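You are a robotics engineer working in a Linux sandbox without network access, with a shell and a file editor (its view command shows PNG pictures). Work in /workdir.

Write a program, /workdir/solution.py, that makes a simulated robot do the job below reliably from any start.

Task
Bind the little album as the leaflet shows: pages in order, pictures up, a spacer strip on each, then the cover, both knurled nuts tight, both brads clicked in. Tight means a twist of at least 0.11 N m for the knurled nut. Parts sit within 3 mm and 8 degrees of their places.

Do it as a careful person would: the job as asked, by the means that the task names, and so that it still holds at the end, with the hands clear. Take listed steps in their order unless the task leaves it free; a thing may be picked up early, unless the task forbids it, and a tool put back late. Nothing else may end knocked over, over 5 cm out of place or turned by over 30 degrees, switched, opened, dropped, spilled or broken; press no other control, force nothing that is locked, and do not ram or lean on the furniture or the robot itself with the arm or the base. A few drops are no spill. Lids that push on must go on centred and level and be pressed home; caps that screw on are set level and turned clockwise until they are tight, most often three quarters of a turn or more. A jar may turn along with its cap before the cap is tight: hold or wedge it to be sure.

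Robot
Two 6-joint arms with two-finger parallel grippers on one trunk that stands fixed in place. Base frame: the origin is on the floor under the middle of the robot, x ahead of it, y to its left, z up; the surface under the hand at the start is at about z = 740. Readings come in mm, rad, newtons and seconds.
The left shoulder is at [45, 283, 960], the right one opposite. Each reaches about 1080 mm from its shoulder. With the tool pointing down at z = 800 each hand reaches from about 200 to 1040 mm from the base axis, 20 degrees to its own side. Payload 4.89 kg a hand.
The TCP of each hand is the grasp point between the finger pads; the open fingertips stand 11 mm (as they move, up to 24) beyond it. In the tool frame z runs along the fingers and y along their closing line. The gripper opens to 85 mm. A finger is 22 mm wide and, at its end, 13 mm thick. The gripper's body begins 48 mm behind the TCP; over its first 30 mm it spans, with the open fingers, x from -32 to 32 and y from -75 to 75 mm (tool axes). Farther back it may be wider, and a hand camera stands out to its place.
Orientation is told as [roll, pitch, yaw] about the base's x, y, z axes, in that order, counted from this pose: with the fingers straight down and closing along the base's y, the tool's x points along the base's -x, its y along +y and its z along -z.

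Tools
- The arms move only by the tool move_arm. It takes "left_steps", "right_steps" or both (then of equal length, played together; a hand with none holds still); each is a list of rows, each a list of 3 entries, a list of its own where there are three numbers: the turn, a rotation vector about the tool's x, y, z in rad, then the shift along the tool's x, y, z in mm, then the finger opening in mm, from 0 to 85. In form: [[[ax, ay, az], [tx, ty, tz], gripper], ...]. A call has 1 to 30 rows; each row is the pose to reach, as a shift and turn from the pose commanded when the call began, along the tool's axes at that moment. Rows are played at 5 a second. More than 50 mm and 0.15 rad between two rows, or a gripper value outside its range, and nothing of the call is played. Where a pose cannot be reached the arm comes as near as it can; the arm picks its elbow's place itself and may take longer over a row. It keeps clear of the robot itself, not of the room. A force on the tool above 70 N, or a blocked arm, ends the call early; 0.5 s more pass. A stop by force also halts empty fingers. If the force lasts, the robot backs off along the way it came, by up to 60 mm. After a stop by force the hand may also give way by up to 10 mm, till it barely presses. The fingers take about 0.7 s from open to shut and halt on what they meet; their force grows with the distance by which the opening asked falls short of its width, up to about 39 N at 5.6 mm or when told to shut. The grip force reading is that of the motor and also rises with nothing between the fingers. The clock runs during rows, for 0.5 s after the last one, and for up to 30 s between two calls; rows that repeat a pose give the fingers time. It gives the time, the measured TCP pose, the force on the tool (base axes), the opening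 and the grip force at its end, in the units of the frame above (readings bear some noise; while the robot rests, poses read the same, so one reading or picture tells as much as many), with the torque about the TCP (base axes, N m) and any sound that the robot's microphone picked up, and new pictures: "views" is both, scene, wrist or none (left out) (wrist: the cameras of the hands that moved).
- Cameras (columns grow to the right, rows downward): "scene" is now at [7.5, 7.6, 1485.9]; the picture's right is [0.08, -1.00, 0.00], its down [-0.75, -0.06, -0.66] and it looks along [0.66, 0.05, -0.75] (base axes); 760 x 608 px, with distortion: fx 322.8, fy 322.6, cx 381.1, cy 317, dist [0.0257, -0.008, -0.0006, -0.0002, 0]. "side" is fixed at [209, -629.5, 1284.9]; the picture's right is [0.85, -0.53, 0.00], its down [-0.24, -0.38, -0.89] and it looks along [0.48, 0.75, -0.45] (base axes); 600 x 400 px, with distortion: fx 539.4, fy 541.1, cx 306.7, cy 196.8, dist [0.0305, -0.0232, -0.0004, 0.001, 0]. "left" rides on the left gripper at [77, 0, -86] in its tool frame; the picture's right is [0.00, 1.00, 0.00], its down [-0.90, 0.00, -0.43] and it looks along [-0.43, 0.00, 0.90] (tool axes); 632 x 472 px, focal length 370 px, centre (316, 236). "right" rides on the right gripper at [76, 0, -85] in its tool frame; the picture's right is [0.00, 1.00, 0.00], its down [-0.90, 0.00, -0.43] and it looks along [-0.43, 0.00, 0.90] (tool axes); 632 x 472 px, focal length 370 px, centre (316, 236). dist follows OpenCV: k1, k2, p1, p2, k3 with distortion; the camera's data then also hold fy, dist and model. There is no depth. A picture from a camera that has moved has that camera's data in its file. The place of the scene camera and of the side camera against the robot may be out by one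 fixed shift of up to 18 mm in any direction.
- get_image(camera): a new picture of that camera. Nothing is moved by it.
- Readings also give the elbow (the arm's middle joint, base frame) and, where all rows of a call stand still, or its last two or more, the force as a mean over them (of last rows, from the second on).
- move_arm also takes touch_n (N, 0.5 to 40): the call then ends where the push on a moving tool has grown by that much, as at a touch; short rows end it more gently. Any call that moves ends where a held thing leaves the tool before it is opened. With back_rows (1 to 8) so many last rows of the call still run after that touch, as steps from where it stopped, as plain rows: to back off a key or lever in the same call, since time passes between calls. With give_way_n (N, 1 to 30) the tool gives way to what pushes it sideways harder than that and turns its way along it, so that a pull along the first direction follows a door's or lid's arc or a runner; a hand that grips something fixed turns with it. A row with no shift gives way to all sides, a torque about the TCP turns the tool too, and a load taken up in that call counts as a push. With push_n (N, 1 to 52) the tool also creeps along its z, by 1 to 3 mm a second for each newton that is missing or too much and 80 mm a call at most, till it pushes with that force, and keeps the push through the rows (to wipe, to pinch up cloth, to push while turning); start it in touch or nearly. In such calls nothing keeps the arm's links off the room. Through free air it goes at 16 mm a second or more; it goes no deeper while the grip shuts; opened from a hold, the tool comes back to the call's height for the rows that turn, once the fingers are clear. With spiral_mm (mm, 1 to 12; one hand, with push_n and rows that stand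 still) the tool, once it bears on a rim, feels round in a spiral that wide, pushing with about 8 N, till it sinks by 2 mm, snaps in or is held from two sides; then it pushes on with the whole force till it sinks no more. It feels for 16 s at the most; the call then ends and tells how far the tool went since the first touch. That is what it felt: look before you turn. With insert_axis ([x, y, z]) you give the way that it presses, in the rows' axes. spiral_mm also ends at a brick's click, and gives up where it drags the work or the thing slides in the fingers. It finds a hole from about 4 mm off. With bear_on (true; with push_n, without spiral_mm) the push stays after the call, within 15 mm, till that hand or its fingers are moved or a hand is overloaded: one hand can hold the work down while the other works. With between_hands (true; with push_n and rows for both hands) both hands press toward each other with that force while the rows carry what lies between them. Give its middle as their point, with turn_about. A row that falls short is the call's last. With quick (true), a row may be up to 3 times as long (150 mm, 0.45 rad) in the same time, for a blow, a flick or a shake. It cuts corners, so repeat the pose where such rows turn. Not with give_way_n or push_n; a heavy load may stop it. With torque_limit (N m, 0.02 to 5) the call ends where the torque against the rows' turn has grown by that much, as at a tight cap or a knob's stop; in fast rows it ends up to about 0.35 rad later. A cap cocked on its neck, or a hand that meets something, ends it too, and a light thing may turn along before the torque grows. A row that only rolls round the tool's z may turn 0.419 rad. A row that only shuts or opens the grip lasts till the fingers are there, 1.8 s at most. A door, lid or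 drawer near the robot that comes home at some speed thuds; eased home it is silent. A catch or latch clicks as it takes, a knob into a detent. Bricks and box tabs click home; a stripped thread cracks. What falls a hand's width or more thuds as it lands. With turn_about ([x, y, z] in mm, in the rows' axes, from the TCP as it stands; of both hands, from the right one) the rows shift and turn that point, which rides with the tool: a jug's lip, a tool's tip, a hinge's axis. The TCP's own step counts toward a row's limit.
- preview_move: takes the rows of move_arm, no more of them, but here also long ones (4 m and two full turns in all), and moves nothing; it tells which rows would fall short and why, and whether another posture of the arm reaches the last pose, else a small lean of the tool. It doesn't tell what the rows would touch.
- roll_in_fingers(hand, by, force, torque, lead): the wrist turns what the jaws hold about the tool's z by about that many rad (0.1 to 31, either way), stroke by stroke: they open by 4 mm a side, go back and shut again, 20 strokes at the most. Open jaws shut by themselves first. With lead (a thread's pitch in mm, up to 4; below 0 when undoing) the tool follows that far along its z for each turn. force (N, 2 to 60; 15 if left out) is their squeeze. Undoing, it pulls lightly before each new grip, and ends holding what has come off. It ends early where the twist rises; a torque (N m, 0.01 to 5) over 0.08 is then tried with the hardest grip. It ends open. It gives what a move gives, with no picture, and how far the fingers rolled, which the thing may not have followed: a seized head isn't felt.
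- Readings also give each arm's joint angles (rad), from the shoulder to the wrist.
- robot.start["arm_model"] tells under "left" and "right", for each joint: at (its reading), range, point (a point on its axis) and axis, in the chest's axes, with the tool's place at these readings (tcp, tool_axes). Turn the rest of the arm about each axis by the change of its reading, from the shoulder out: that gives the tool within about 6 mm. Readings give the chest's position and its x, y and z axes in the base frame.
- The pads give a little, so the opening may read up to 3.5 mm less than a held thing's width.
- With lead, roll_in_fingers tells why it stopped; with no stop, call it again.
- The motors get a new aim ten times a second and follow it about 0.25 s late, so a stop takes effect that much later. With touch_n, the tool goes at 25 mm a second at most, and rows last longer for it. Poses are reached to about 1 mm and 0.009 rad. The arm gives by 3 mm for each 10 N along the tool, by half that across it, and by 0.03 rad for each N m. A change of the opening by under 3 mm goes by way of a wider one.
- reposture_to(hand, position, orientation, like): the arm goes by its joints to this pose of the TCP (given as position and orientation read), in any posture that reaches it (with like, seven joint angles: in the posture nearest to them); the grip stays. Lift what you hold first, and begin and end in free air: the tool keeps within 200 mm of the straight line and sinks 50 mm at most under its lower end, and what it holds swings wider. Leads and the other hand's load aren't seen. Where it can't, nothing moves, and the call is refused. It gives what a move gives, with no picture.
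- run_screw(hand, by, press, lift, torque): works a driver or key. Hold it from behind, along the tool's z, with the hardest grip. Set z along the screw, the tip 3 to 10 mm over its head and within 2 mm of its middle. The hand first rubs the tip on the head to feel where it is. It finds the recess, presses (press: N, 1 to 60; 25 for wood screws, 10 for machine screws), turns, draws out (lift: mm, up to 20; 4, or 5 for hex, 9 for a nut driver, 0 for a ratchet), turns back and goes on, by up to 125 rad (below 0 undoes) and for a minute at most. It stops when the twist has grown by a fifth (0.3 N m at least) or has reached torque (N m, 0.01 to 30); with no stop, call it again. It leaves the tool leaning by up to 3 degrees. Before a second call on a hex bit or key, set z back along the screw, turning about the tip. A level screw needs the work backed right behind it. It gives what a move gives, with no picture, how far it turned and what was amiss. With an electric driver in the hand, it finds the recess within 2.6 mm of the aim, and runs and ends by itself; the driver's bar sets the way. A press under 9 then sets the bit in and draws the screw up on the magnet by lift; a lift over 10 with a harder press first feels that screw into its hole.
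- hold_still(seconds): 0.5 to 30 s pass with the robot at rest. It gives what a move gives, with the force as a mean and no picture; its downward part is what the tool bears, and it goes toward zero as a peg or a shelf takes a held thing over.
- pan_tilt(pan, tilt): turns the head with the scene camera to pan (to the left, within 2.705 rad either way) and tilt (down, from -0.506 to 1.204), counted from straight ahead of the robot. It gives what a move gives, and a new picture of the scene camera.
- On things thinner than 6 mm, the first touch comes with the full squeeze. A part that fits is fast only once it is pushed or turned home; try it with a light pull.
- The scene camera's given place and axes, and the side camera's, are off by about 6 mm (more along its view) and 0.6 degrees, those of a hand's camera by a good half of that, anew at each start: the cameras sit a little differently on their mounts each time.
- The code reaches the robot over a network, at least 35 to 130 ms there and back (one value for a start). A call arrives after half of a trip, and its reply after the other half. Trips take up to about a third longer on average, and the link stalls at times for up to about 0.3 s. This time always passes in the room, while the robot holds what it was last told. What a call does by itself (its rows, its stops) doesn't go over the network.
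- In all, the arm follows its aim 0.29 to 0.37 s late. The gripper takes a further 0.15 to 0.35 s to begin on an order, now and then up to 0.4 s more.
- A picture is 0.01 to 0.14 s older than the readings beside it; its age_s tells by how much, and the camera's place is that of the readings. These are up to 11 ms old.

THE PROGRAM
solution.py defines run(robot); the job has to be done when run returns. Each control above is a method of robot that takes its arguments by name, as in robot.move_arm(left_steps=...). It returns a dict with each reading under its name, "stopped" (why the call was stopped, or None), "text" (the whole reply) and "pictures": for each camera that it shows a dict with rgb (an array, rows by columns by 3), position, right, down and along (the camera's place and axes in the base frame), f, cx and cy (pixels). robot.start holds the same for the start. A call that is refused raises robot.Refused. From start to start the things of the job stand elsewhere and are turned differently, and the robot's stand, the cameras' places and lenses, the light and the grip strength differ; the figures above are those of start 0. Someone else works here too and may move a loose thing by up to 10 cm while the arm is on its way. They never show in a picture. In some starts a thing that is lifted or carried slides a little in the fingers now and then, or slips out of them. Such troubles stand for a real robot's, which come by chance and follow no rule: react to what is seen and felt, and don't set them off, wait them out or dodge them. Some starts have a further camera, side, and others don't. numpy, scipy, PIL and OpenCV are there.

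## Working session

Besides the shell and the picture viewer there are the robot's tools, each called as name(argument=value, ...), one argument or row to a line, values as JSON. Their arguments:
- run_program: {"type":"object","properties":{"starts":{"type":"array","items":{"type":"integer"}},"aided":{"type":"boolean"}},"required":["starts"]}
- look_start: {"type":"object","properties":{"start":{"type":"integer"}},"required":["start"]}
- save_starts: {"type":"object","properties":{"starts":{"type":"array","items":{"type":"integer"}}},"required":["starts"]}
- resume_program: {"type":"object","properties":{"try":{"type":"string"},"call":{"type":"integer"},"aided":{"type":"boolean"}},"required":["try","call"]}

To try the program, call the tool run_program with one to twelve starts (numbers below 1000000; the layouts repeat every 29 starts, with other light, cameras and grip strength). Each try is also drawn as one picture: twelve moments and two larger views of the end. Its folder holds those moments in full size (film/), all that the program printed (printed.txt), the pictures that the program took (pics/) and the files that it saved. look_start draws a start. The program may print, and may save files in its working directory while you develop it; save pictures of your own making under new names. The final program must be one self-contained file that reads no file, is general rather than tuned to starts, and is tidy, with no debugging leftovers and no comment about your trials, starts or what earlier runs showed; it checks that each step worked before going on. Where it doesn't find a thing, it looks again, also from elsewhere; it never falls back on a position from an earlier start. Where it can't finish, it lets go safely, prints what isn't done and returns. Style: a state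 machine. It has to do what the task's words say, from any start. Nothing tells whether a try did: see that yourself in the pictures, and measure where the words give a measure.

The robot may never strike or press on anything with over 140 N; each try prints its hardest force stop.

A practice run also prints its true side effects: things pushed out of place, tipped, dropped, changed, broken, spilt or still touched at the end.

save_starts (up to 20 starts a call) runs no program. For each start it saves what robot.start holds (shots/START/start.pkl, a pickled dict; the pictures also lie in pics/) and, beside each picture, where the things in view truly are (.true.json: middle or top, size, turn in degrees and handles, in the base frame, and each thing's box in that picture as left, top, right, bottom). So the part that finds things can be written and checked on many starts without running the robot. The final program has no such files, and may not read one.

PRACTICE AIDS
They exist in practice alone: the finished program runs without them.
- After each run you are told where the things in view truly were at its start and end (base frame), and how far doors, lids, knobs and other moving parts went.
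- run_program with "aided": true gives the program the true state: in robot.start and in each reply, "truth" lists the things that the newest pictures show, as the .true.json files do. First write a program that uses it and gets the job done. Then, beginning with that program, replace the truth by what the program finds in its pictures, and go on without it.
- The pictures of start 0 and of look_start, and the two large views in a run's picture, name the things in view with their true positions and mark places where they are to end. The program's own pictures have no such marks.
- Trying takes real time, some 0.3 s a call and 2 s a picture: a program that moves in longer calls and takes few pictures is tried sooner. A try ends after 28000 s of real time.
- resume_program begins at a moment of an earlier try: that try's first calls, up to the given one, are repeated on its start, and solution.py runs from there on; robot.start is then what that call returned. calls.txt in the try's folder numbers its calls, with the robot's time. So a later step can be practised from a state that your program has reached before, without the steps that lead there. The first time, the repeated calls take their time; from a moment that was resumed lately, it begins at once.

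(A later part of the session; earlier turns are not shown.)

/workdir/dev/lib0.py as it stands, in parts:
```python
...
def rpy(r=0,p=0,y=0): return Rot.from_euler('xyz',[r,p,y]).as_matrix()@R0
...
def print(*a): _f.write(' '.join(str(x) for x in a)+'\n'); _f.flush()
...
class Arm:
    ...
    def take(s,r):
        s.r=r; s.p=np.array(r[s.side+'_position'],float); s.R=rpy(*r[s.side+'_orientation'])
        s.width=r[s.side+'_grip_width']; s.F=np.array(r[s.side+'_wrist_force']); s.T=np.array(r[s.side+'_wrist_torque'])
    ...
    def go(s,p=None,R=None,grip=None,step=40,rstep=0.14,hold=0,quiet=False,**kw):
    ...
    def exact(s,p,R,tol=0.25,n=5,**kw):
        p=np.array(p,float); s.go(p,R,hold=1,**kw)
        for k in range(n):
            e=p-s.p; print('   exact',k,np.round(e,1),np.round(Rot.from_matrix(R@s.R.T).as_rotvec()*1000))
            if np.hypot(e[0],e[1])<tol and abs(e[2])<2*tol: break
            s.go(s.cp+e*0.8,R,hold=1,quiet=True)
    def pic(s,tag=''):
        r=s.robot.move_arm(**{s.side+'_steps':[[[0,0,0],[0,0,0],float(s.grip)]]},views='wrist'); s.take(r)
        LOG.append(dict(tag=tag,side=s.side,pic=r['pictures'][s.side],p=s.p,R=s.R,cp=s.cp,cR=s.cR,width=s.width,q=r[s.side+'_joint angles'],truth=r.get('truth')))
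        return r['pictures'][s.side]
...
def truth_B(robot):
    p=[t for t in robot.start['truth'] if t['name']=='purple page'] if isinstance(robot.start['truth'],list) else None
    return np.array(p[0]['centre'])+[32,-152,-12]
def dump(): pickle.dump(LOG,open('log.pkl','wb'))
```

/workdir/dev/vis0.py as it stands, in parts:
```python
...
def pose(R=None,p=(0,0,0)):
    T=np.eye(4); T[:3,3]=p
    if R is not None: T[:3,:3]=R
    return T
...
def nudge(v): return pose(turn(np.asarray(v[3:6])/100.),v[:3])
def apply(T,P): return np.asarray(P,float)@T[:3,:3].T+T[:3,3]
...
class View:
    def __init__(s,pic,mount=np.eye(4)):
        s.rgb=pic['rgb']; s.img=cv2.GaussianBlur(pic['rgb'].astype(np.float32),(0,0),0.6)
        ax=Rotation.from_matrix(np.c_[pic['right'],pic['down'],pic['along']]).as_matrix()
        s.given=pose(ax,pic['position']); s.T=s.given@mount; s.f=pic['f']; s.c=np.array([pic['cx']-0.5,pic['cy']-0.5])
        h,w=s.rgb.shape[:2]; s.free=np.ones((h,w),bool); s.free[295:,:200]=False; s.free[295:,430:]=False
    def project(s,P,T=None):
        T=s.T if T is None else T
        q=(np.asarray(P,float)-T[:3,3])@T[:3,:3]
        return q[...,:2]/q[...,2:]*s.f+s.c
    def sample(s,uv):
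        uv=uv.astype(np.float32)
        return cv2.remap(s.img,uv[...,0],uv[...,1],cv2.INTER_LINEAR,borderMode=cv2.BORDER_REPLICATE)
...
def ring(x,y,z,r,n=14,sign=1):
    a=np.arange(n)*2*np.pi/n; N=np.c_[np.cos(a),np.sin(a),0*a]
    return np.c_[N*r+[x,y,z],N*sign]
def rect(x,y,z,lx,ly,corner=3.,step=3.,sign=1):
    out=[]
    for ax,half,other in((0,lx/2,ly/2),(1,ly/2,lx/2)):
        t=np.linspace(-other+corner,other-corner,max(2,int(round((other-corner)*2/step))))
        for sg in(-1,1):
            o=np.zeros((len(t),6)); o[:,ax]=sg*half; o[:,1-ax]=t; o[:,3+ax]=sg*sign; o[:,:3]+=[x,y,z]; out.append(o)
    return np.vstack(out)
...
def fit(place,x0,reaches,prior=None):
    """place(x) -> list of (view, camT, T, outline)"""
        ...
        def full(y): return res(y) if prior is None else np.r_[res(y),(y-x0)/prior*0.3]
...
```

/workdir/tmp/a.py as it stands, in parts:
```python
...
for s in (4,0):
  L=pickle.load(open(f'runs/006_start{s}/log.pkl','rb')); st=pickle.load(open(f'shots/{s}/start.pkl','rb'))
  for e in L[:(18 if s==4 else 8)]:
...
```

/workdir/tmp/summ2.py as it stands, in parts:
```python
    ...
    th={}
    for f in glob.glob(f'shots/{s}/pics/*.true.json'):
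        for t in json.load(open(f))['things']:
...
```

View /workdir/tmp/m.png

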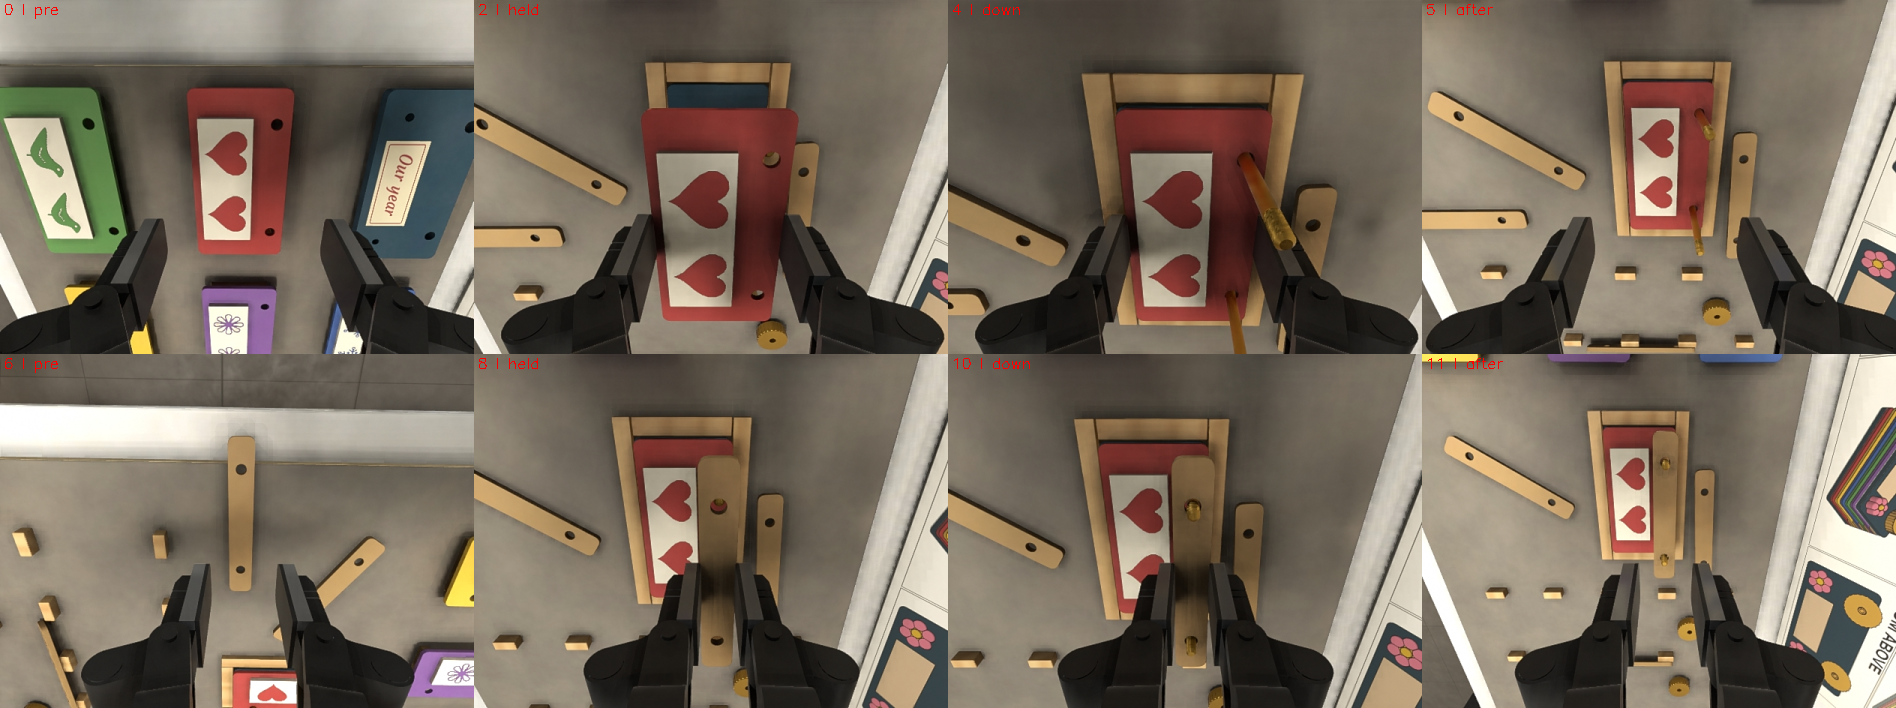

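```bash
cd /workdir; grep -E "touch_n" runs/007_start0/log.txt | tail -5 | sed 's/stopped in row/ST/; s/(left hand): the force on the tool changed by as.*//' | cut -c1-190; cat > dev/e5.py <<'E'
def run(robot):
    L=Arm(robot,'left'); out=[]
    Y=rpy(0,0,-np.pi/2); P=np.array([750,150,900.])
    L.go(P,Y,hold=2)
    for ax in range(6):
        for v in list(np.arange(0,12))+list(np.arange(12,-1,-1)):
            d=np.zeros(6); d[ax]=v*0.25
            R=Rot.from_rotvec(d[3:]*0.006).as_matrix()@Y
            L.go(P+d[:3],R,quiet=True)
            out.append((ax,v,L.p-P,Rot.from_matrix(L.R@Y.T).as_rotvec()*1000,L.r['left_joint angles']))
    pickle.dump(out,open('sweep.pkl','wb'))
E
cat dev/lib0.py dev/e5.py > solution.py
```

```text
l [733.4 105.4 818.8] [ 0.     0.    -1.571] 50 {'touch_n': 4} err [0.2 0.4 0.2] [ 0 -2  3] z 819.0 w 55.8 gf 34.1 F [ 0.7 -0.6  0. ] T [-0.03 -0.01 -0.04] t 94.3  
l [733.4 105.4 776.8] [ 0.     0.    -1.571] 50 {'touch_n': 4} err [ 0.1 -0.6  0. ] [2 0 3] z 780.7 w 55.8 gf 34.1 F [-0.3 -0.4  1.2] T [ 0.06 -0.04 -0.01] t 98.7 ST 14 
l [625.6 116.3 770.9] [ 0.     0.    -0.576] 30 {'touch_n': 3} err [-0.4 -0.1  0. ] [-2  1  0] z 772.5 w 30.0 gf 0.0 F [ 0.7 -0.5 -0.2] T [ 0.02  0.01 -0.01] t 114.7 ST 7 
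l [753.3 104.7 825.2] [ 0.     0.    -1.571] 10 {'touch_n': 4} err [-0.1  0.2  0.4] [4 0 4] z 825.6 w 15.8 gf 38.6 F [-0.8  0.8 -0.3] T [-0.02  0.03  0.01] t 130.4  
l [753.3 104.7 785.3] [ 0.     0.    -1.571] 10 {'touch_n': 4} err [ 0.4 -0.7  0. ] [4 0 5] z 792.6 w 15.8 gf 38.9 F [1.1 0.1 2.4] T [-0.01  0.03 -0.02] t 134.6 ST 14 
```

run_program(
  starts=[0],
)

```text
start 0: the program ran to its end; ended at 131 s after 151 calls; force stops 0; side effects: none; picture: runs/008_start0/film.png
truly, at the start (base frame, mm): red page middle [701.0, 400.0, 761.0], turned -90.0 degrees; spacer strip middle [790.0, 71.0, 751.0], turned -87.0 degrees; yellow page middle [598.0, 257.0, 761.0], turned -90.0 degrees; spacer strip middle [710.0, -102.0, 756.0], turned 180.0 degrees; blue page middle [804.0, 257.0, 761.0], turned -90.0 degrees; spacer strip middle [567.0, 53.0, 751.0], turned 1.0 degrees; green page middle [598.0, 400.0, 761.0], turned -90.0 degrees; spacer strip middle [625.0, 117.0, 751.0], turned 147.0 degrees; purple page middle [701.0, 257.0, 761.0], turned -90.0 degrees; spacer strip middle [794.0, -265.0, 748.0], turned 169.0 degrees; front cover middle [804.0, 400.0, 761.0], turned -90.0 degrees; knurled nut middle [782.0, -47.0, 755.0], turned -82.0 degrees; knurled nut middle [774.0, -143.0, 755.0], turned -40.0 degrees; daisy brad middle [826.0, -218.0, 757.0], turned -175.0 degrees; daisy brad middle [823.0, -144.0, 757.0], turned 31.0 degrees; album project board middle [693.0, 105.0, 750.0], turned -90.0 degrees
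truly, at the end (base frame, mm): red page middle [701.0, 400.0, 761.0], turned -90.0 degrees; spacer strip middle [790.0, 71.0, 751.0], turned -87.0 degrees; yellow page middle [598.0, 257.0, 761.0], turned -90.0 degrees; spacer strip middle [710.0, -102.0, 756.0], turned 180.0 degrees; blue page middle [804.0, 257.0, 761.0], turned -90.0 degrees; spacer strip middle [567.0, 53.0, 751.0], turned 1.0 degrees; green page middle [598.0, 400.0, 761.0], turned -90.0 degrees; spacer strip middle [625.0, 117.0, 751.0], turned 147.0 degrees; purple page middle [701.0, 257.0, 761.0], turned -90.0 degrees; spacer strip middle [794.0, -265.0, 748.0], turned 169.0 degrees; front cover middle [804.0, 400.0, 761.0], turned -90.0 degrees; knurled nut middle [782.0, -47.0, 755.0], turned -82.0 degrees; knurled nut middle [774.0, -143.0, 755.0], turned -40.0 degrees; daisy brad middle [826.0, -218.0, 757.0], turned -175.0 degrees; daisy brad middle [823.0, -144.0, 757.0], turned 31.0 degrees; back cover middle [733.0, 105.0, 778.0], turned -90.0 degrees
```

```bash
cd /workdir; python3 - <<'E'
import pickle,numpy as np
o=pickle.load(open('runs/008_start0/sweep.pkl','rb'))
last=None
for ax,v,p,r,q in o:
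    k=(tuple(np.round(p,0)),tuple(q))
    if ax in(0,1,2,3) and (last is None or max(abs(np.array(q)-last))>0.0005): print(ax,v*0.25,np.round(p,1),np.round(r).astype(int),(np.array(q)*1000).round().astype(int)[[0,1,3,4,5,6]])
    last=np.array(q)
E
```

```text
0 0.0 [-0.1  0.6  0.3] [2 4 4] [  190   677  1281  1957  1571 -1377]
0 1.0 [ 1.1 -0.2  0.4] [2 4 4] [  192   681  1276  1953  1571 -1375]
0 2.25 [ 2.2 -0.3  0.3] [2 4 4] [  190   682  1272  1951  1571 -1375]
0 2.5 [ 2.1 -0.3 -0.7] [2 4 4] [  190   684  1274  1955  1571 -1375]
0 3.0 [ 2.  -0.4  0.5] [2 4 4] [  192   682  1272  1953  1571 -1375]
0 2.5 [ 2.  -0.3  0.4] [2 4 4] [  190   682  1272  1953  1571 -1375]
0 2.25 [ 2.  -0.4  0.4] [2 4 4] [  192   682  1272  1953  1571 -1375]
0 1.75 [ 2.  -0.3  0.4] [2 4 4] [  190   682  1272  1953  1571 -1375]
0 1.5 [ 2.  -0.4  0.4] [2 4 4] [  192   682  1272  1953  1571 -1375]
0 1.0 [ 2.  -0.3  0.4] [2 4 4] [  190   682  1272  1953  1571 -1375]
0 0.75 [ 1.1 -0.4  0.1] [2 4 4] [  192   681  1276  1955  1571 -1375]
0 0.5 [ 1.1 -0.3  0.1] [2 4 4] [  192   681  1276  1953  1571 -1375]
0 0.25 [ 0.1 -0.4  0.3] [2 4 4] [  192   679  1281  1957  1571 -1375]
0 0.0 [ 0.1 -0.4 -0.8] [2 4 4] [  192   679  1281  1958  1571 -1375]
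1 0.25 [ 0.1 -0.5  0.3] [2 4 4] [  192   679  1281  1957  1571 -1375]
1 0.5 [ 0.1 -0.5  0.3] [2 4 4] [  192   679  1279  1955  1571 -1375]
1 0.75 [-0.1  0.5  0.3] [2 4 4] [  190   677  1283  1957  1571 -1377]
1 1.0 [-0.2  0.4  0.3] [2 4 4] [  190   677  1281  1957  1571 -1377]
1 1.25 [-0.2  0.5 -0.5] [2 4 4] [  190   679  1283  1958  1571 -1377]
1 1.5 [-0.2  1.6  0.4] [2 4 4] [  188   675  1285  1957  1571 -1377]
1 1.75 [-0.2  1.6  0.4] [2 4 4] [  190   675  1285  1957  1571 -1377]
1 2.0 [-0.1  1.5 -0.8] [2 4 4] [  188   677  1285  1960  1571 -1377]
1 2.25 [-0.1  2.5  0.3] [2 4 4] [  188   675  1286  1958  1571 -1379]
1 2.0 [-0.5  1.4  0.5] [2 4 4] [  190   675  1285  1957  1571 -1377]
1 1.25 [-0.2  0.7 -0.5] [2 4 4] [  190   679  1283  1958  1571 -1375]
1 0.0 [-0.1 -0.6 -0.6] [2 4 4] [  192   679  1281  1958  1571 -1375]
2 0.25 [-0.1 -0.6  0.3] [2 4 4] [  192   677  1281  1955  1571 -1375]
2 0.5 [-0.1 -0.6  0.3] [2 4 4] [  192   679  1281  1955  1571 -1375]
2 0.75 [-0.2 -0.6  1.5] [2 4 4] [  192   677  1279  1953  1571 -1375]
2 1.5 [ 0.8 -0.5  1.5] [2 4 4] [  192   679  1276  1951  1571 -1375]
2 2.5 [ 0.8 -0.3  2.4] [2 4 4] [  192   679  1274  1950  1571 -1375]
2 2.5 [0.7 0.6 1.4] [2 4 4] [  190   679  1278  1953  1571 -1377]
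2 2.0 [-0.3  0.3  1.4] [2 4 4] [  190   675  1281  1955  1571 -1375]
2 1.25 [ 0.8 -0.7  1.6] [2 4 4] [  192   679  1276  1951  1571 -1375]
2 1.0 [ 0.7 -0.6  0.1] [2 4 4] [  192   681  1278  1955  1571 -1375]
2 0.25 [0.7 0.5 0.3] [2 4 4] [  190   679  1279  1955  1571 -1377]
2 0.0 [-0.4 -0.8  0.6] [2 4 4] [  192   677  1281  1957  1571 -1375]
3 0.0 [-0.4 -0.7  0.5] [2 4 4] [  192   677  1281  1955  1571 -1375]
3 0.5 [-0.4 -0.7 -0.6] [2 4 4] [  192   679  1283  1958  1571 -1375]
3 0.75 [ 0.6 -0.5 -0.7] [2 4 4] [  192   681  1278  1957  1571 -1375]
3 1.0 [-0.6  0.3 -0.3] [2 2 4] [  190   677  1285  1958  1571 -1375]
3 1.25 [-0.7  0.3 -0.4] [11  3  4] [  194   679  1279  1955  1580 -1374]
3 2.25 [ 0.6  0.3 -0.5] [11  3  4] [  194   682  1276  1953  1580 -1374]
3 2.5 [ 0.6 -0.9  0.5] [11  3  4] [  195   682  1274  1950  1580 -1372]
3 2.75 [ 0.9 -0.6 -0.5] [19  3  3] [  197   684  1271  1948  1588 -1368]
3 2.25 [-0.3  0.3 -0.6] [19  3  3] [  197   681  1276  1950  1588 -1370]
3 2.0 [-0.4 -0.8 -0.4] [10  4  3] [  195   681  1278  1953  1580 -1372]
3 0.5 [-0.4 -0.6 -0.4] [0 3 4] [  192   679  1283  1958  1571 -1375]
```

```bash
cd /workdir; cat > tmp/c.py <<'E'
import sys; sys.path.insert(0,'dev')
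from vis0 import *
import pickle,time,itertools
np.set_printoptions(suppress=True,linewidth=200,precision=2)
def tip(w): return float(np.interp(w,[0,8,16,23,30,40,56,70,85],[23.9,24.3,24.3,24.0,23.4,22.4,19.8,16.0,10.8]))
L=pickle.load(open('runs/007_start0/log.pkl','rb'))
M=nudge([-2.62,-1.37,4.85,-0.74,-0.35,-0.14])
def box(x,y,z): return np.array(list(itertools.product(x,y,z)),float)
def mask(v,e):
    Tt=pose(e['R'],e['p']); w=e['width']; t=tip(w); m=np.zeros(v.free.shape,np.uint8); polys=[]
    for sg in(-1,1):
        h=w/2
        for b in (box((-11.3,11.3),(sg*h,sg*(h+8)),(t,t-38)).tolist()+box((-11.3,11.3),(sg*(h+14),),(t-12,t-38)).tolist(),
                  box((-14,14),(sg*(h+6),sg*(h+28)),(t-30,t-45)).tolist()+box((-19.5,19.5),(sg*(h*0.5+4),sg*(h*0.6+48)),(-48,-36)).tolist()):
            uv=v.project(apply(Tt,b)); polys.append(cv2.convexHull(uv.round().astype(np.int32)))
            cv2.fillConvexPoly(m,polys[-1],1)
    v.free=cv2.dilate(m,np.ones((5,5),np.uint8))==0
    return polys
ims=[]
for i,e in enumerate(L):
    v=View(e['pic'],M); polys=mask(v,e); Tt=pose(e['R'],e['p'])
    im=v.rgb[:,:,::-1].copy(); cv2.polylines(im,polys,True,(0,255,255),1)
    if e['tag'] in('held0','held','in','down'):
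        page=e['width']>40
        if page: o=np.vstack([rect(0,0,3.2,56,110,5)]+[ring(20,s*36,3.2,3.2,sign=-1) for s in(-1,1)])
        else: o=np.vstack([rect(0,0,4,16,110,4)]+[ring(0,s*36,4,3.2,sign=-1) for s in(-1,1)])
        G=pose(np.array([[0,-1,0],[-1,0,0],[0,0,-1.]]) if 0 else np.array([[0,1,0],[1,0,0],[0,0,-1.]]),[0,0,tip(e['width'])+(-1 if page else 0.5)])
        x,r,f=fit(lambda x:[(v,None,Tt@G@nudge(x),o)],np.zeros(6),(10,6,3,2,2),prior=np.array([5,5,5,10,10,10.]))
        T=Tt@G@nudge(x); hs=apply(T,[[20*page,s*36,0] for s in(-1,1)])
        print(i,e['tag'],x,'mad',np.median(abs(r)).round(2),len(r),'holes',(hs-[753.2,105.5,0]).ravel())
        for p,w in zip(v.project(apply(T,o[:,:3])),f[0][3]):
            if w>0: cv2.circle(im,tuple(np.round(p).astype(int)),1,(0,255,0),-1)
    if i in(0,2,6,8,10,11): ims.append(im)
cv2.imwrite('tmp/m.png',np.vstack([np.hstack(ims[:3]),np.hstack(ims[3:])]))
E
python3 tmp/c.py
```

```text
1 held0 [ 0.39 -0.07 -0.65  0.19  0.45 -0.34] mad 0.09 104 holes [-31.96 258.7  758.09 -31.98 330.7  758.08]
2 held [-0.05  1.01 -0.22 -0.28  0.08 -0.32] mad 0.18 102 holes [ -0.09 -35.82 811.96  -0.13  36.18 811.61]
3 in [ 0.46  0.52 -0.54 -0.28  0.45 -0.29] mad 0.1 94 holes [  0.33 -36.2  799.77   0.26  35.8  799.42]
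4 down [-0.08  0.16  0.11  0.76  0.47 -0.31] mad 0.12 88 holes [  0.49 -36.57 755.54   0.45  35.43 755.94]
7 held0 [ 0.55  0.73  0.43  0.16  1.94 -0.19] mad 0.21 73 holes [-149.94  -52.12  749.27 -221.93  -53.2   749.38]
8 held [0.06 3.59 4.2  4.42 1.47 0.23] mad 0.24 60 holes [ -0.36 -32.67 815.01  -0.71  39.26 818.19]
9 in [ 0.32  1.1   0.4  -0.21 -2.16 -0.03] mad 0.16 60 holes [ -0.01 -35.3  800.48  -0.26  36.7  800.33]
10 down [ 0.45  1.44  0.71 -0.38 -0.13 -0.03] mad 0.19 58 holes [  0.32 -34.85 796.74   0.07  37.14 796.47]
13 held0 [ 0.26  0.21  0.14 -0.15 -0.01 -0.02] mad 0.1 85 holes [-134.61  116.18  758.46 -134.87  188.18  758.35]
14 held [ 0.63  0.55 -0.13 -0.18 -0.72  0.08] mad 0.2 79 holes [  1.15 -36.18 812.35   0.89  35.82 812.22]
15 in [ 0.45  0.31  0.14 -0.13  0.02  0.03] mad 0.18 75 holes [  0.9  -35.33 800.39   0.67  36.67 800.3 ]
16 down [ 0.48  0.36 -0.3  -0.63  0.33  0.14] mad 0.18 61 holes [  0.93 -36.25 761.73   0.63  35.74 761.27]
19 held0 [0.65 0.5  0.38 0.08 0.63 0.06] mad 0.17 72 holes [ -97.8    -8.24  749.15 -158.2    30.95  749.21]
20 held [ 0.15  1.54  0.99  0.37 -0.88  0.06] mad 0.21 59 holes [ -0.2  -34.97 812.52  -0.52  37.03 813.07]
21 in [ 0.    0.95  0.54 -0.44  3.73  0.16] mad 0.2 62 holes [  0.2  -35.55 801.25  -0.2   36.45 801.23]
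22 down [ 0.11  0.95 -0.09 -0.88 -2.28  0.19] mad 0.18 53 holes [  0.71 -36.45 767.99   0.3   35.55 767.63]
```

View /workdir/tmp/m.png

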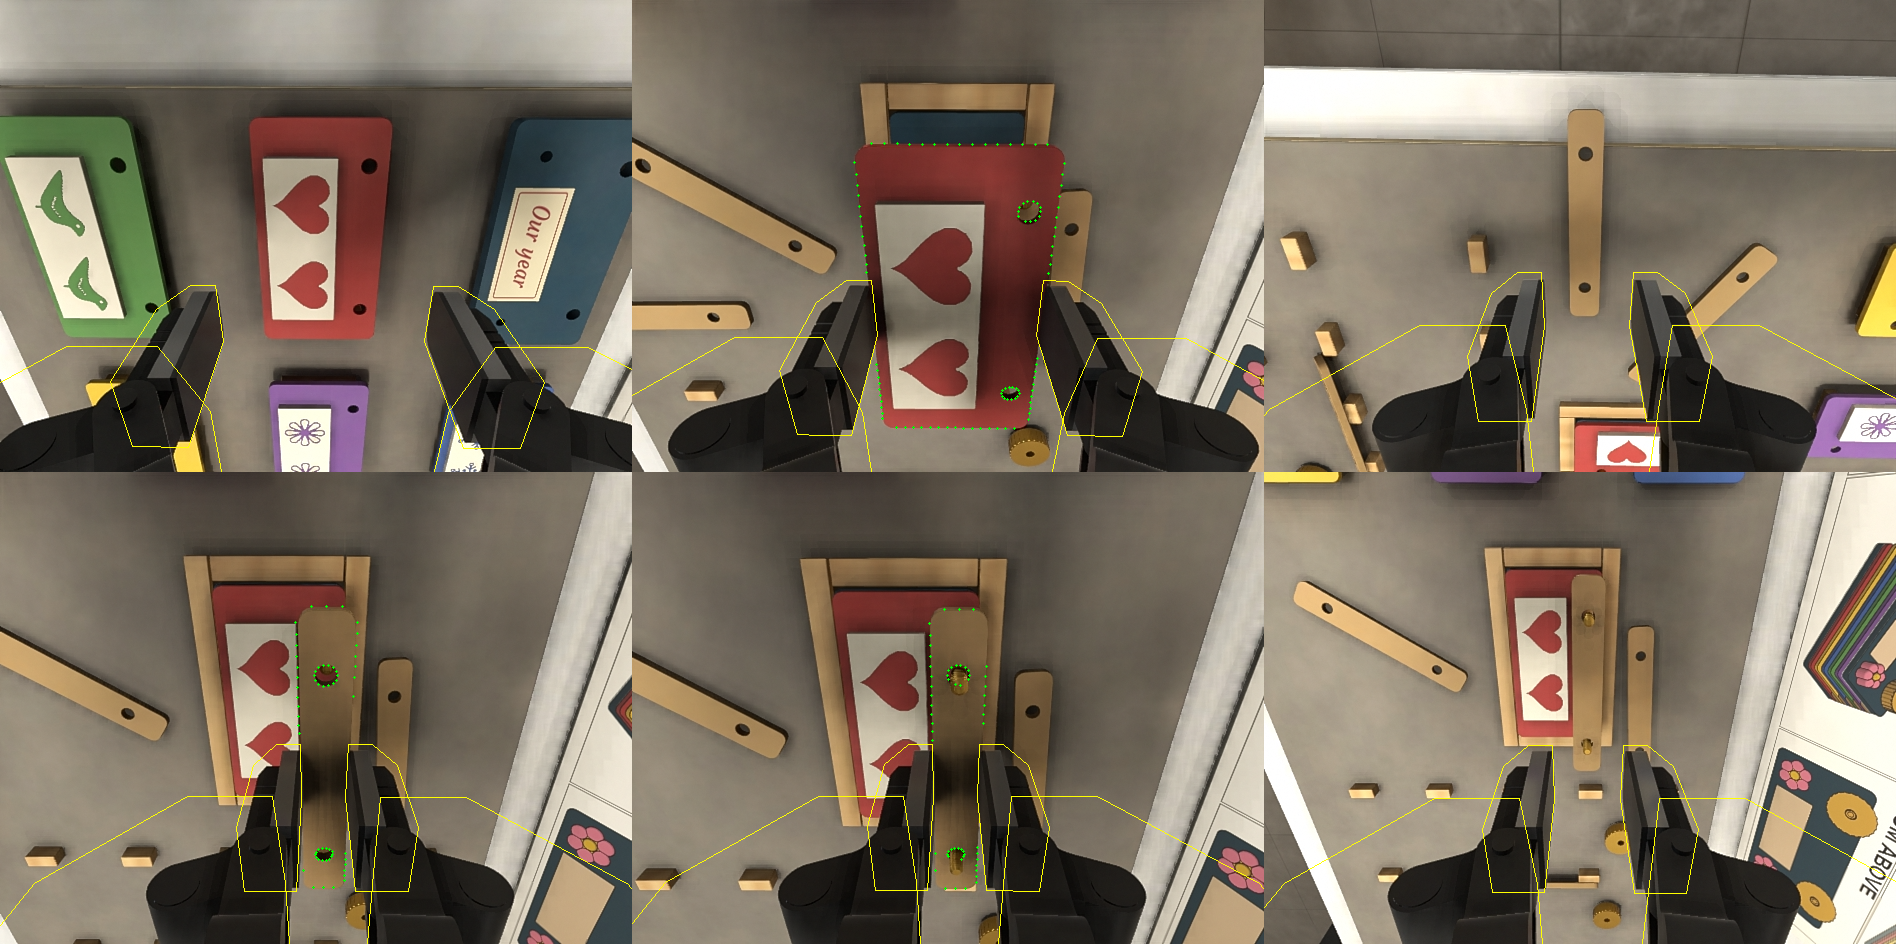

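```bash
cd /workdir; cat > tmp/d.py <<'E'
import sys; sys.path.insert(0,'dev')
from vis0 import *
import pickle,json
np.set_printoptions(suppress=True,linewidth=200,precision=2)
L=[e for e in pickle.load(open('runs/006_start4/log.pkl','rb')) if e['side']=='right']
M=nudge([2.71,-1.79,-6.59,-0.2,-0.47,0.17]); B=np.array([633.16,-94.25,749.1])
V=[View(e['pic'],M) for e in L]
def fitrect(x,y,z,lx,ly,views,B):
    def place(p):
        a=rect(0,0,0,lx,ly,1.5,2); a[:,:3]+=a[:,3:]*[p[3]/2,p[4]/2,0]
        return [(v,None,pose(None,B+[x,y,z]+p[:3]),a) for v in views]
    p,r,f=fit(place,np.zeros(5),(5,3,2,2),prior=np.full(5,10.)); print(np.array([x,y,z,lx,ly])+p,np.median(abs(r)).round(2),len(r))
for y in(-110,-200):
    for x in(-150,-92,-34,24,82): fitrect(x,y,9,17,8,V,B)
fitrect(-78,-295,12,28,84,V,B)
xs=np.arange(-260,240,0.7); ys=np.arange(-540,200,0.7)
G=np.stack(np.meshgrid(xs[::-1],ys[::-1],indexing='ij'),-1); P=np.concatenate([G,np.zeros(G.shape[:2]+(1,))+9],-1)+B
im=V[0].sample(V[0].project(P)).astype(np.uint8)[:,:,::-1].copy()
for x in range(-250,240,50): cv2.putText(im,str(x),(0,int((240-x)/0.7)),0,0.4,(0,0,255)); cv2.line(im,(30,int((240-x)/0.7)),(im.shape[1],int((240-x)/0.7)),(0,0,255))
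for y in range(-500,200,50): cv2.putText(im,str(y),(int((200-y)/0.7),12),0,0.4,(0,0,255)); cv2.line(im,(int((200-y)/0.7),15),(int((200-y)/0.7),im.shape[0]),(0,0,255))
cv2.imwrite('tmp/m.png',im)
# leaflet from start 0
M0=nudge([-2.62,-1.37,4.85,-0.74,-0.35,-0.14])
def ld(k):
    c=json.load(open(f'runs/003_start0/pics/{k}_left.json')); c['rgb']=cv2.imread(f'runs/003_start0/pics/{k}_left.png')[:,:,::-1]; return View(c,M0)
def tri(obs):
    A=np.zeros((3,3));b=np.zeros(3)
    for v,uv in obs:
        d=v.T[:3,:3]@np.r_[(np.array(uv)-v.c)/v.f,1]; d/=np.linalg.norm(d); Q=np.eye(3)-np.outer(d,d); A+=Q;b+=Q@v.T[:3,3]
    return np.linalg.solve(A,b)-[733.2,105.5,749]
un=lambda x,y,ox,oy:(631-(x-ox)/1.4,471-(y-oy)/1.4)
v3=ld('003')
print('bottom left',tri([(v3,(1172-632,1043-944)),(ld('010'),un(138,1191,0,661))]))
print('bottom right',tri([(v3,(731-632,1043-944)),(ld('012'),un(1616,1187,885,661))]))
print('top right',tri([(v3,(728-632,1362-944)),(ld('008'),un(1631,86,885,0))]))
E
python3 tmp/d.py
```

```text
[-148.93 -109.72    9.84   14.97   -0.02] 0.12 25
[ -93.14 -108.85    3.22   15.26    4.03] 0.08 32
[ -34.22 -106.03    9.59   17.73    7.82] 0.15 88
[  22.15 -106.14    9.43   14.23    7.77] 0.1 88
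[  81.37 -105.78    9.67   17.33    7.99] 0.16 27
[-150.18 -197.84    9.44   17.71    7.7 ] 0.09 36
[ -92.17 -197.83    9.4    17.82    7.77] 0.06 36
[ -34.07 -197.89    9.31   17.84    7.73] 0.07 36
[  24.01 -197.99    9.01   18.03    7.78] 0.04 26
[  81.74 -198.25    9.34   17.68    7.81] 0.03 18
[ -80.64 -294.31   19.74   23.43   84.34] 0.11 140
bottom left [147.19 202.13   5.45]
bottom right [ 159.91 -214.22  -12.44]
top right [ 279.2  -198.22  257.13]
```

View /workdir/tmp/m.png

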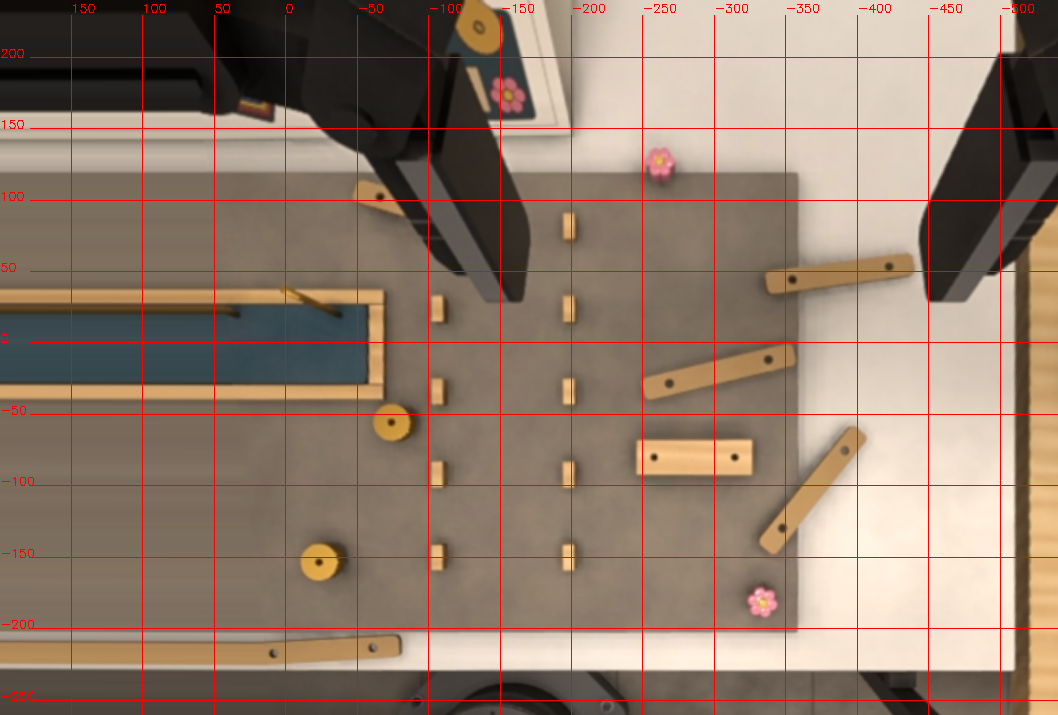

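```bash
cd /workdir; cat > tmp/e.py <<'E'
import sys; sys.path.insert(0,'dev')
from vis0 import *
import pickle,json,glob
ims=[]
for s in range(29):
    d=pickle.load(open(f'shots/{s}/start.pkl','rb'))
    p=[t for f in glob.glob(f'shots/{s}/pics/*.true.json') for t in json.load(open(f))['things'] if t['name']=='purple page'][0]
    B=np.array(p['centre'])+[32,-152,-12]
    c=d['pictures']['scene']
    ys=np.arange(230,-230,-1.8); ls=np.arange(320,-20,-1.8)
    Ls,Y=np.meshgrid(ls,ys,indexing='ij'); a=0.45
    P=np.stack([148+Ls*np.sin(a),Y,-9+Ls*np.cos(a)],-1)+B
    q=(P-c['position'])@np.c_[c['right'],c['down'],c['along']]
    uv,_=cv2.projectPoints(q.reshape(-1,3),np.zeros(3),np.zeros(3),np.array([[c['f'],0,c['cx']],[0,c['fy'],c['cy']],[0,0,1]]),np.array(c['dist']))
    uv=uv.reshape(*Y.shape,2).astype(np.float32)
    im=cv2.remap(c['rgb'][:,:,::-1].copy(),uv[...,0],uv[...,1],cv2.INTER_CUBIC); cv2.putText(im,str(s),(0,12),0,0.5,(0,0,255)); ims.append(im)
ims.append(ims[0]*0)
cv2.imwrite('tmp/m.png',np.vstack([np.hstack(ims[i*6:i*6+6]) for i in range(5)]))
E
python3 tmp/e.py
```

```text
(no output)
```

View /workdir/tmp/m.png

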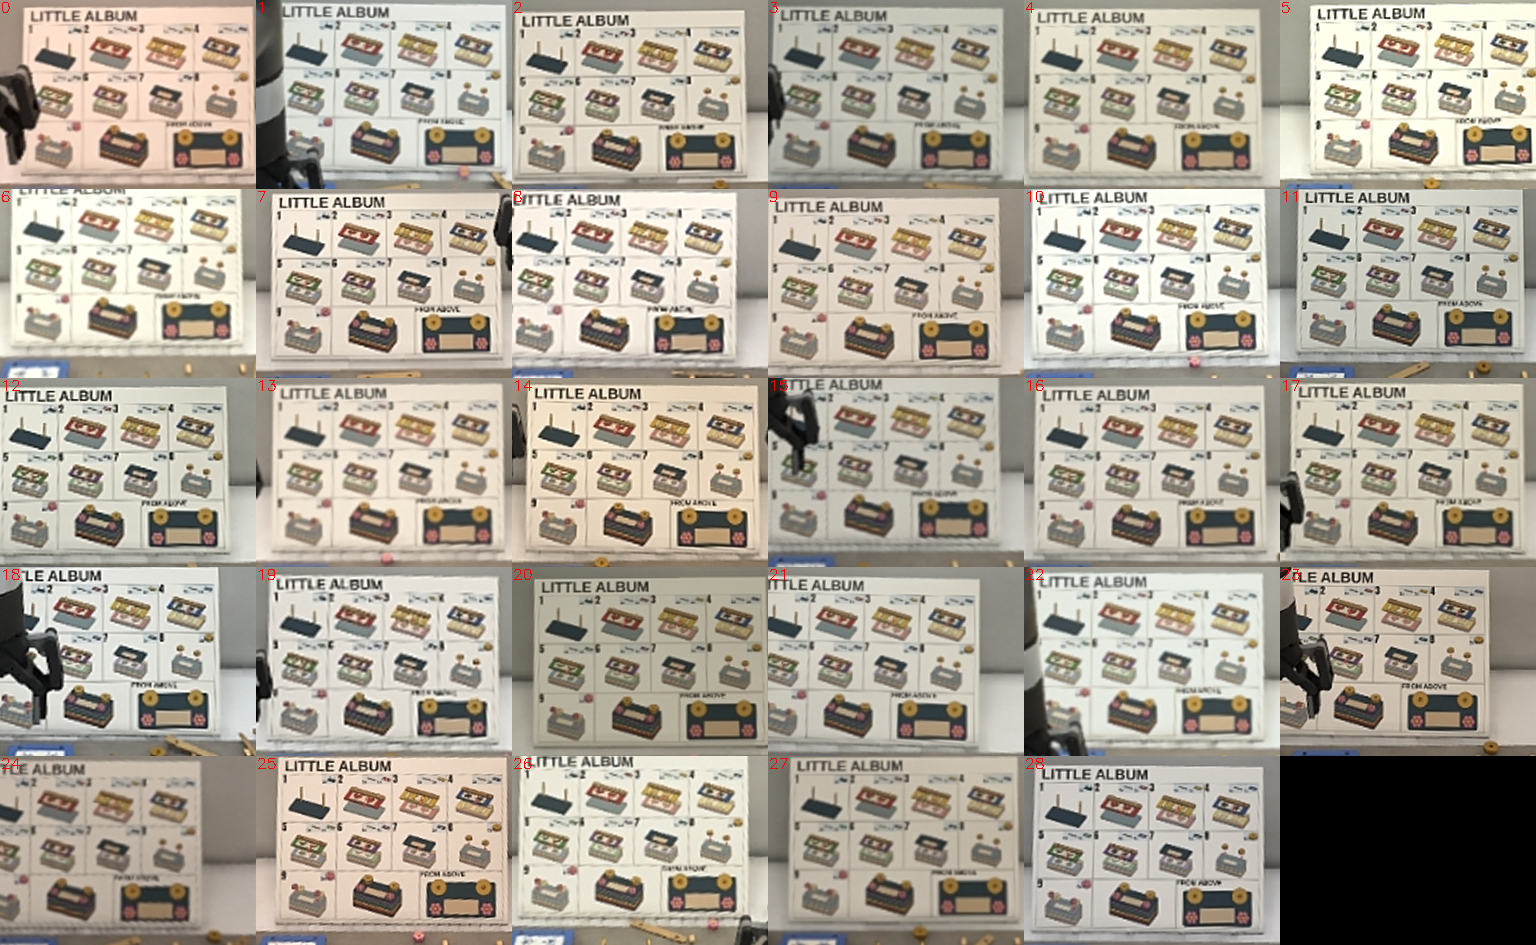

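```bash
cd /workdir; cat > dev/e6.py <<'E'
def insert(A,xy,R,low,zfinal,w):
    # low: TCP height above part bottom
    A.go([*xy,812+low],R); A.exact([*xy,812+low],R,tol=0.6,n=2)
    for k in range(4):
        r=A.go([*A.cp[:2],zfinal+low-3],step=3,touch_n=4)
        h=A.p[2]-low; print('  bottom at',round(h,1),'want',zfinal)
        if h<zfinal+5: break
        A.pic('stuck')
        r=A.robot.move_arm(**{A.side+'_steps':[[[0,0,0],[0,0,0],A.grip]]*2},push_n=6,spiral_mm=3); A.take(r); A.cp=A.p.copy()
        print('  SPIRAL',A.p,A.F,A.T,r['time_s'],r['stopped'],[l for l in r['text'].split('\n') if not l.startswith(('left','right','chest','head','time','truth'))])
        A.pic('spiral')
        if A.p[2]-low<zfinal+5: break
    A.go(grip=w+8); A.go([*A.cp[:2],860])
def run(robot):
    L=Arm(robot,'left'); Rr=Arm(robot,'right')
    B=truth_B(robot); T=robot.start['truth']
    Y=rpy(0,0,-np.pi/2); Y2=rpy(0,0,np.pi/2)
    strips=[t for t in T if t['name']=='spacer strip']
    try:
      Rr.go([450,-480,1000],rpy())
      z=754.5
      for k,(px,py) in enumerate([(-32,295),(-135,152),(71,152),(-135,295),(-32,152),(71,295)]):
        P=B+[px,py,9]; print('PAGE',k)
        L.go(P+[0,0,100],Y,grip=68)
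        L.exact(P+[0,0,tip(56)-0.5],Y,tol=0.6,n=2)
        L.go(grip=48); L.pic('held0'); d=L.p-P
        L.go(P+[0,0,100])
        insert(L,B[:2]+d[:2]+[(0,0),(0,2.5),(1.5,0),(0,0),(0,0),(0,0)][k],Y,d[2],z,56); L.pic('after')
        L.go([450,480,1000],Y)
        z+=3
        if k==5: break
        t=strips[k]; S=np.array(t['centre'],float); S[2]-=2; print('STRIP',k)
        yaw=(np.radians(t['yaw'])+np.pi*0.4)%np.pi-np.pi*0.4; YS=rpy(0,0,yaw)
        Rr.go(S+[0,0,110],YS,grip=28)
        Rr.exact(S+[0,0,tip(16)+3],YS,tol=0.6,n=2)
        Rr.go(Rr.cp+[0,0,-6],step=1.5,touch_n=3)
        Rr.go(Rr.cp+[0,0,1.2]); Rr.go(grip=8); Rr.pic('held0'); d=YS.T@(Rr.p-S); d[1]=0; d=Y2@d
        Rr.go([*Rr.cp[:2],860])
        insert(Rr,B[:2]+[20,0]+d[:2]+[(0,0),(0,1.2),(2.5,0),(0,0),(0,0)][k],Y2,d[2],z,16); Rr.pic('after')
        Rr.go([450,-480,1000],rpy())
        z+=4
    finally: dump()
E
cat dev/lib0.py dev/e6.py > solution.py
```

```text
(no output)
```

run_program(
  starts=[23],
  aided=true,
)

```text
start 23: the program ran to its end; ended at 377 s after 203 calls; force stops 0; side effects: none; picture: runs/009_start23/film.png
truly, at the start (base frame, mm): red page middle [651.0, 300.0, 761.0], turned -90.0 degrees; spacer strip middle [507.0, 43.0, 751.0], turned -9.0 degrees; yellow page middle [548.0, 157.0, 761.0], turned -90.0 degrees; spacer strip middle [567.0, -383.0, 742.0], turned -19.0 degrees; blue page middle [754.0, 157.0, 761.0], turned -90.0 degrees; spacer strip middle [543.0, -70.0, 751.0], turned 1.0 degrees; green page middle [548.0, 300.0, 761.0], turned -90.0 degrees; spacer strip middle [507.0, -237.0, 751.0], turned -67.0 degrees; purple page middle [651.0, 157.0, 761.0], turned -90.0 degrees; spacer strip middle [747.0, -281.0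, 751.0], turned 72.0 degrees; front cover middle [754.0, 300.0, 761.0], turned -90.0 degrees; knurled nut middle [792.0, -125.0, 755.0], turned 156.0 degrees; knurled nut middle [652.0, -261.0, 755.0], turned -24.0 degrees; daisy brad middle [664.0, -405.0, 748.0], turned 0.0 degrees; daisy brad middle [799.0, -320.0, 757.0], turned -85.0 degrees; album project board middle [643.0, 5.0, 750.0], turned -90.0 degrees
truly, at the end (base frame, mm): red page middle [684.0, 5.0, 758.0], turned -90.0 degrees; spacer strip middle [704.0, 4.0, 760.0], turned 90.0 degrees; yellow page middle [683.0, 5.0, 765.0], turned -90.0 degrees; spacer strip middle [567.0, -383.0, 742.0], turned -19.0 degrees; blue page middle [685.0, 4.0, 772.0], turned -90.0 degrees; spacer strip middle [543.0, -70.0, 751.0], turned 1.0 degrees; green page middle [683.0, 4.0, 778.0], turned -90.0 degrees; spacer strip middle [703.0, 4.0, 780.0], turned 90.0 degrees; purple page middle [683.0, 4.0, 785.0], turned -90.0 degrees; spacer strip middle [704.0, 4.0, 787.0], turned 90.0 degrees; front cover middle [684.0, 4.0, 792.0], turned -90.0 degrees; knurled nut middle [792.0, -125.0, 755.0], turned 156.0 degrees; knurled nut middle [652.0, -261.0, 755.0], turned -24.0 degrees; daisy brad middle [664.0, -405.0, 748.0], turned 0.0 degrees; daisy brad middle [799.0, -320.0, 757.0], turned -85.0 degrees; folded teal baby t-shirt middle [657.0, -656.0, 770.0], turned -89.0 degrees
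```

```bash
cd /workdir; grep -E "PAGE|STRIP|bottom|SPIRAL" runs/009_start23/log.txt | cut -c1-400; sed -n '/STRIP 1/,/PAGE 2/p' runs/009_start23/log.txt | head -12| cut -c1-220
```

```text
PAGE 0
  bottom at 796.0 want 754.5
  SPIRAL [683.4   6.5 775.1] [-0.4 -0.2  1.2] [ 0.01  0.04 -0.03] 26.8 stopped in row 2 (left hand): it sank and bears again, or is held from two sides; the commanded pose is now the measured one ['the left tool went since the first touch: [-1.2, 2.4, -41.2]', 'stopped in row 2 (left hand): it sank and bears again, or is held from two sides; the commanded pose is now the measured one']
STRIP 0
  bottom at 761.0 want 757.5
PAGE 1
  bottom at 806.9 want 761.5
  SPIRAL [684.6   6.8 815.4] [-1.   1.2  0.4] [0.05 0.   0.02] 87.2 stopped in row 2 (left hand): it sank and bears again, or is held from two sides; the commanded pose is now the measured one ['the left tool went since the first touch: [-0.3, 0.4, -10.3]', 'stopped in row 2 (left hand): it sank and bears again, or is held from two sides; the commanded pose is now the measured one']
  bottom at 795.8 want 761.5
  SPIRAL [684.6   5.2 781.4] [0.1 0.  1.1] [0.   0.   0.02] 97.0 stopped in row 2 (left hand): it sank and bears again, or is held from two sides; the commanded pose is now the measured one ['the left tool went since the first touch: [-0.2, -1.9, -34.0]', 'stopped in row 2 (left hand): it sank and bears again, or is held from two sides; the commanded pose is now the measured one']
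STRIP 1
  bottom at 775.9 want 764.5
  SPIRAL [703.    8.4 789.8] [-1.1 -2.9  6.5] [-0.11  0.13  0.06] 146.2 None ['the right tool went since the first touch: [0.6, 2.5, -2.1]']
PAGE 2
  bottom at 806.7 want 768.5
  SPIRAL [684.1   5.2 787.4] [-0.1  0.1  0.8] [-0.02  0.02  0.01] 179.9 stopped in row 2 (left hand): it sank and bears again, or is held from two sides; the commanded pose is now the measured one ['the left tool went since the first touch: [-1.6, 0.3, -39.0]', 'stopped in row 2 (left hand): it sank and bears again, or is held from two sides; the commanded pose is now the measured one']
STRIP 2
  bottom at 769.0 want 771.5
PAGE 3
  bottom at 775.1 want 775.5
STRIP 3
  bottom at 780.6 want 778.5
PAGE 4
  bottom at 806.8 want 782.5
  SPIRAL [681.9   2.7 801.1] [ 0.1  1.  -0.1] [ 0.04  0.01 -0.01] 301.4 stopped in row 2 (left hand): it sank and bears again, or is held from two sides; the commanded pose is now the measured one ['the left tool went since the first touch: [-0.7, -0.4, -14.7]', 'stopped in row 2 (left hand): it sank and bears again, or is held from two sides; the commanded pose is now the measured one']
STRIP 4
  bottom at 796.4 want 785.5
  SPIRAL [702.6   2.2 812.2] [0.4 0.  1.3] [ 0.   -0.01  0.  ] 335.5 stopped in row 2 (right hand): it sank and bears again, or is held from two sides; the commanded pose is now the measured one ['the right tool went since the first touch: [-0.6, -2.0, -9.0]', 'stopped in row 2 (right hand): it sank and bears again, or is held from two sides; the commanded pose is now the measured one']
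PAGE 5
  bottom at 795.7 want 789.5
  SPIRAL [684.2   4.2 807.3] [-0.8  0.7  0.8] [ 0.01 -0.03  0.03] 368.7 stopped in row 2 (left hand): it sank and bears again, or is held from two sides; the commanded pose is now the measured one ['the left tool went since the first touch: [-0.4, -1.2, -7.2]', 'stopped in row 2 (left hand): it sank and bears again, or is held from two sides; the commanded pose is now the measured one']
STRIP 1
r [ 567. -383.  850.] [ 0.     0.    -0.332] 28  err [-5.1  2.8 -1.6] [1 2 7] z 848.4 w 27.9 gf 0.1 F [ 0.6  0.9 -0.6] T [ 0.    0.   -0.03] t 106.9  
r [ 567.  -383.   767.3] [ 0.     0.    -0.332] 28  err [-2.8  2.8  4.3] [14 -2  9] z 771.6 w 28.2 gf 1.2 F [-3.5  0.6 19.5] T [0.49 0.14 0.03] t 108.4  
   exact 0 [ 2.8 -2.8 -4.3] [-14.   2.  -9.]
   exact 1 [ 2.9 -1.3 -3.6] [-26.  -6. -14.]
r [ 571.6 -386.3  755. ] [ 0.     0.    -0.332] 28 {'touch_n': 3} err [-6.4  4.4  3.9] [42 13 24] z 770.9 w 28.0 gf 0.7 F [-1.1  0.   6.6] T [0.17 0.07 0.07] t 111.8 stopped in row 3 (right hand): the force on the tool c
r [ 571.6 -386.3  768.2] [ 0.     0.    -0.332] 28  err [-6.5  3.6  2.4] [34  9 20] z 770.6 w 28.0 gf 0.1 F [ 0.3  0.6 -1. ] T [-0.02 -0.02  0.01] t 112.8  
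r [ 571.6 -386.3  768.2] [ 0.     0.    -0.332] 8  err [-6.4  3.6  2.5] [34  9 20] z 770.7 w 8.1 gf 0.0 F [ 0.2 -0.9 -0.1] T [0.01 0.01 0.01] t 114.1  
r [ 571.6 -386.3  860. ] [ 0.     0.    -0.332] 8  err [-5.5 -0.3  2.2] [34  9 20] z 862.2 w 8.1 gf 0.0 F [ 0.5  1.2 -1.1] T [-0.02 -0.01  0.01] t 116.4  
r [703.    4.4 842.7] [0.    0.    1.571] 8  err [-14.4   4.8  13.5] [32 14 16] z 856.2 w 8.1 gf 0.1 F [ 0.1  0.2 -0.4] T [0.02 0.03 0.02] t 120.0  
r [703.    4.4 842.7] [0.    0.    1.571] 8  err [-13.5   4.8  13.4] [33 12 24] z 856.1 w 8.1 gf 0.1 F [-0.3  0.1 -0.1] T [ 0.01  0.01 -0.01] t 121.1  
   exact 0 [ 13.5  -4.8 -13.4] [-33. -12. -24.]
```

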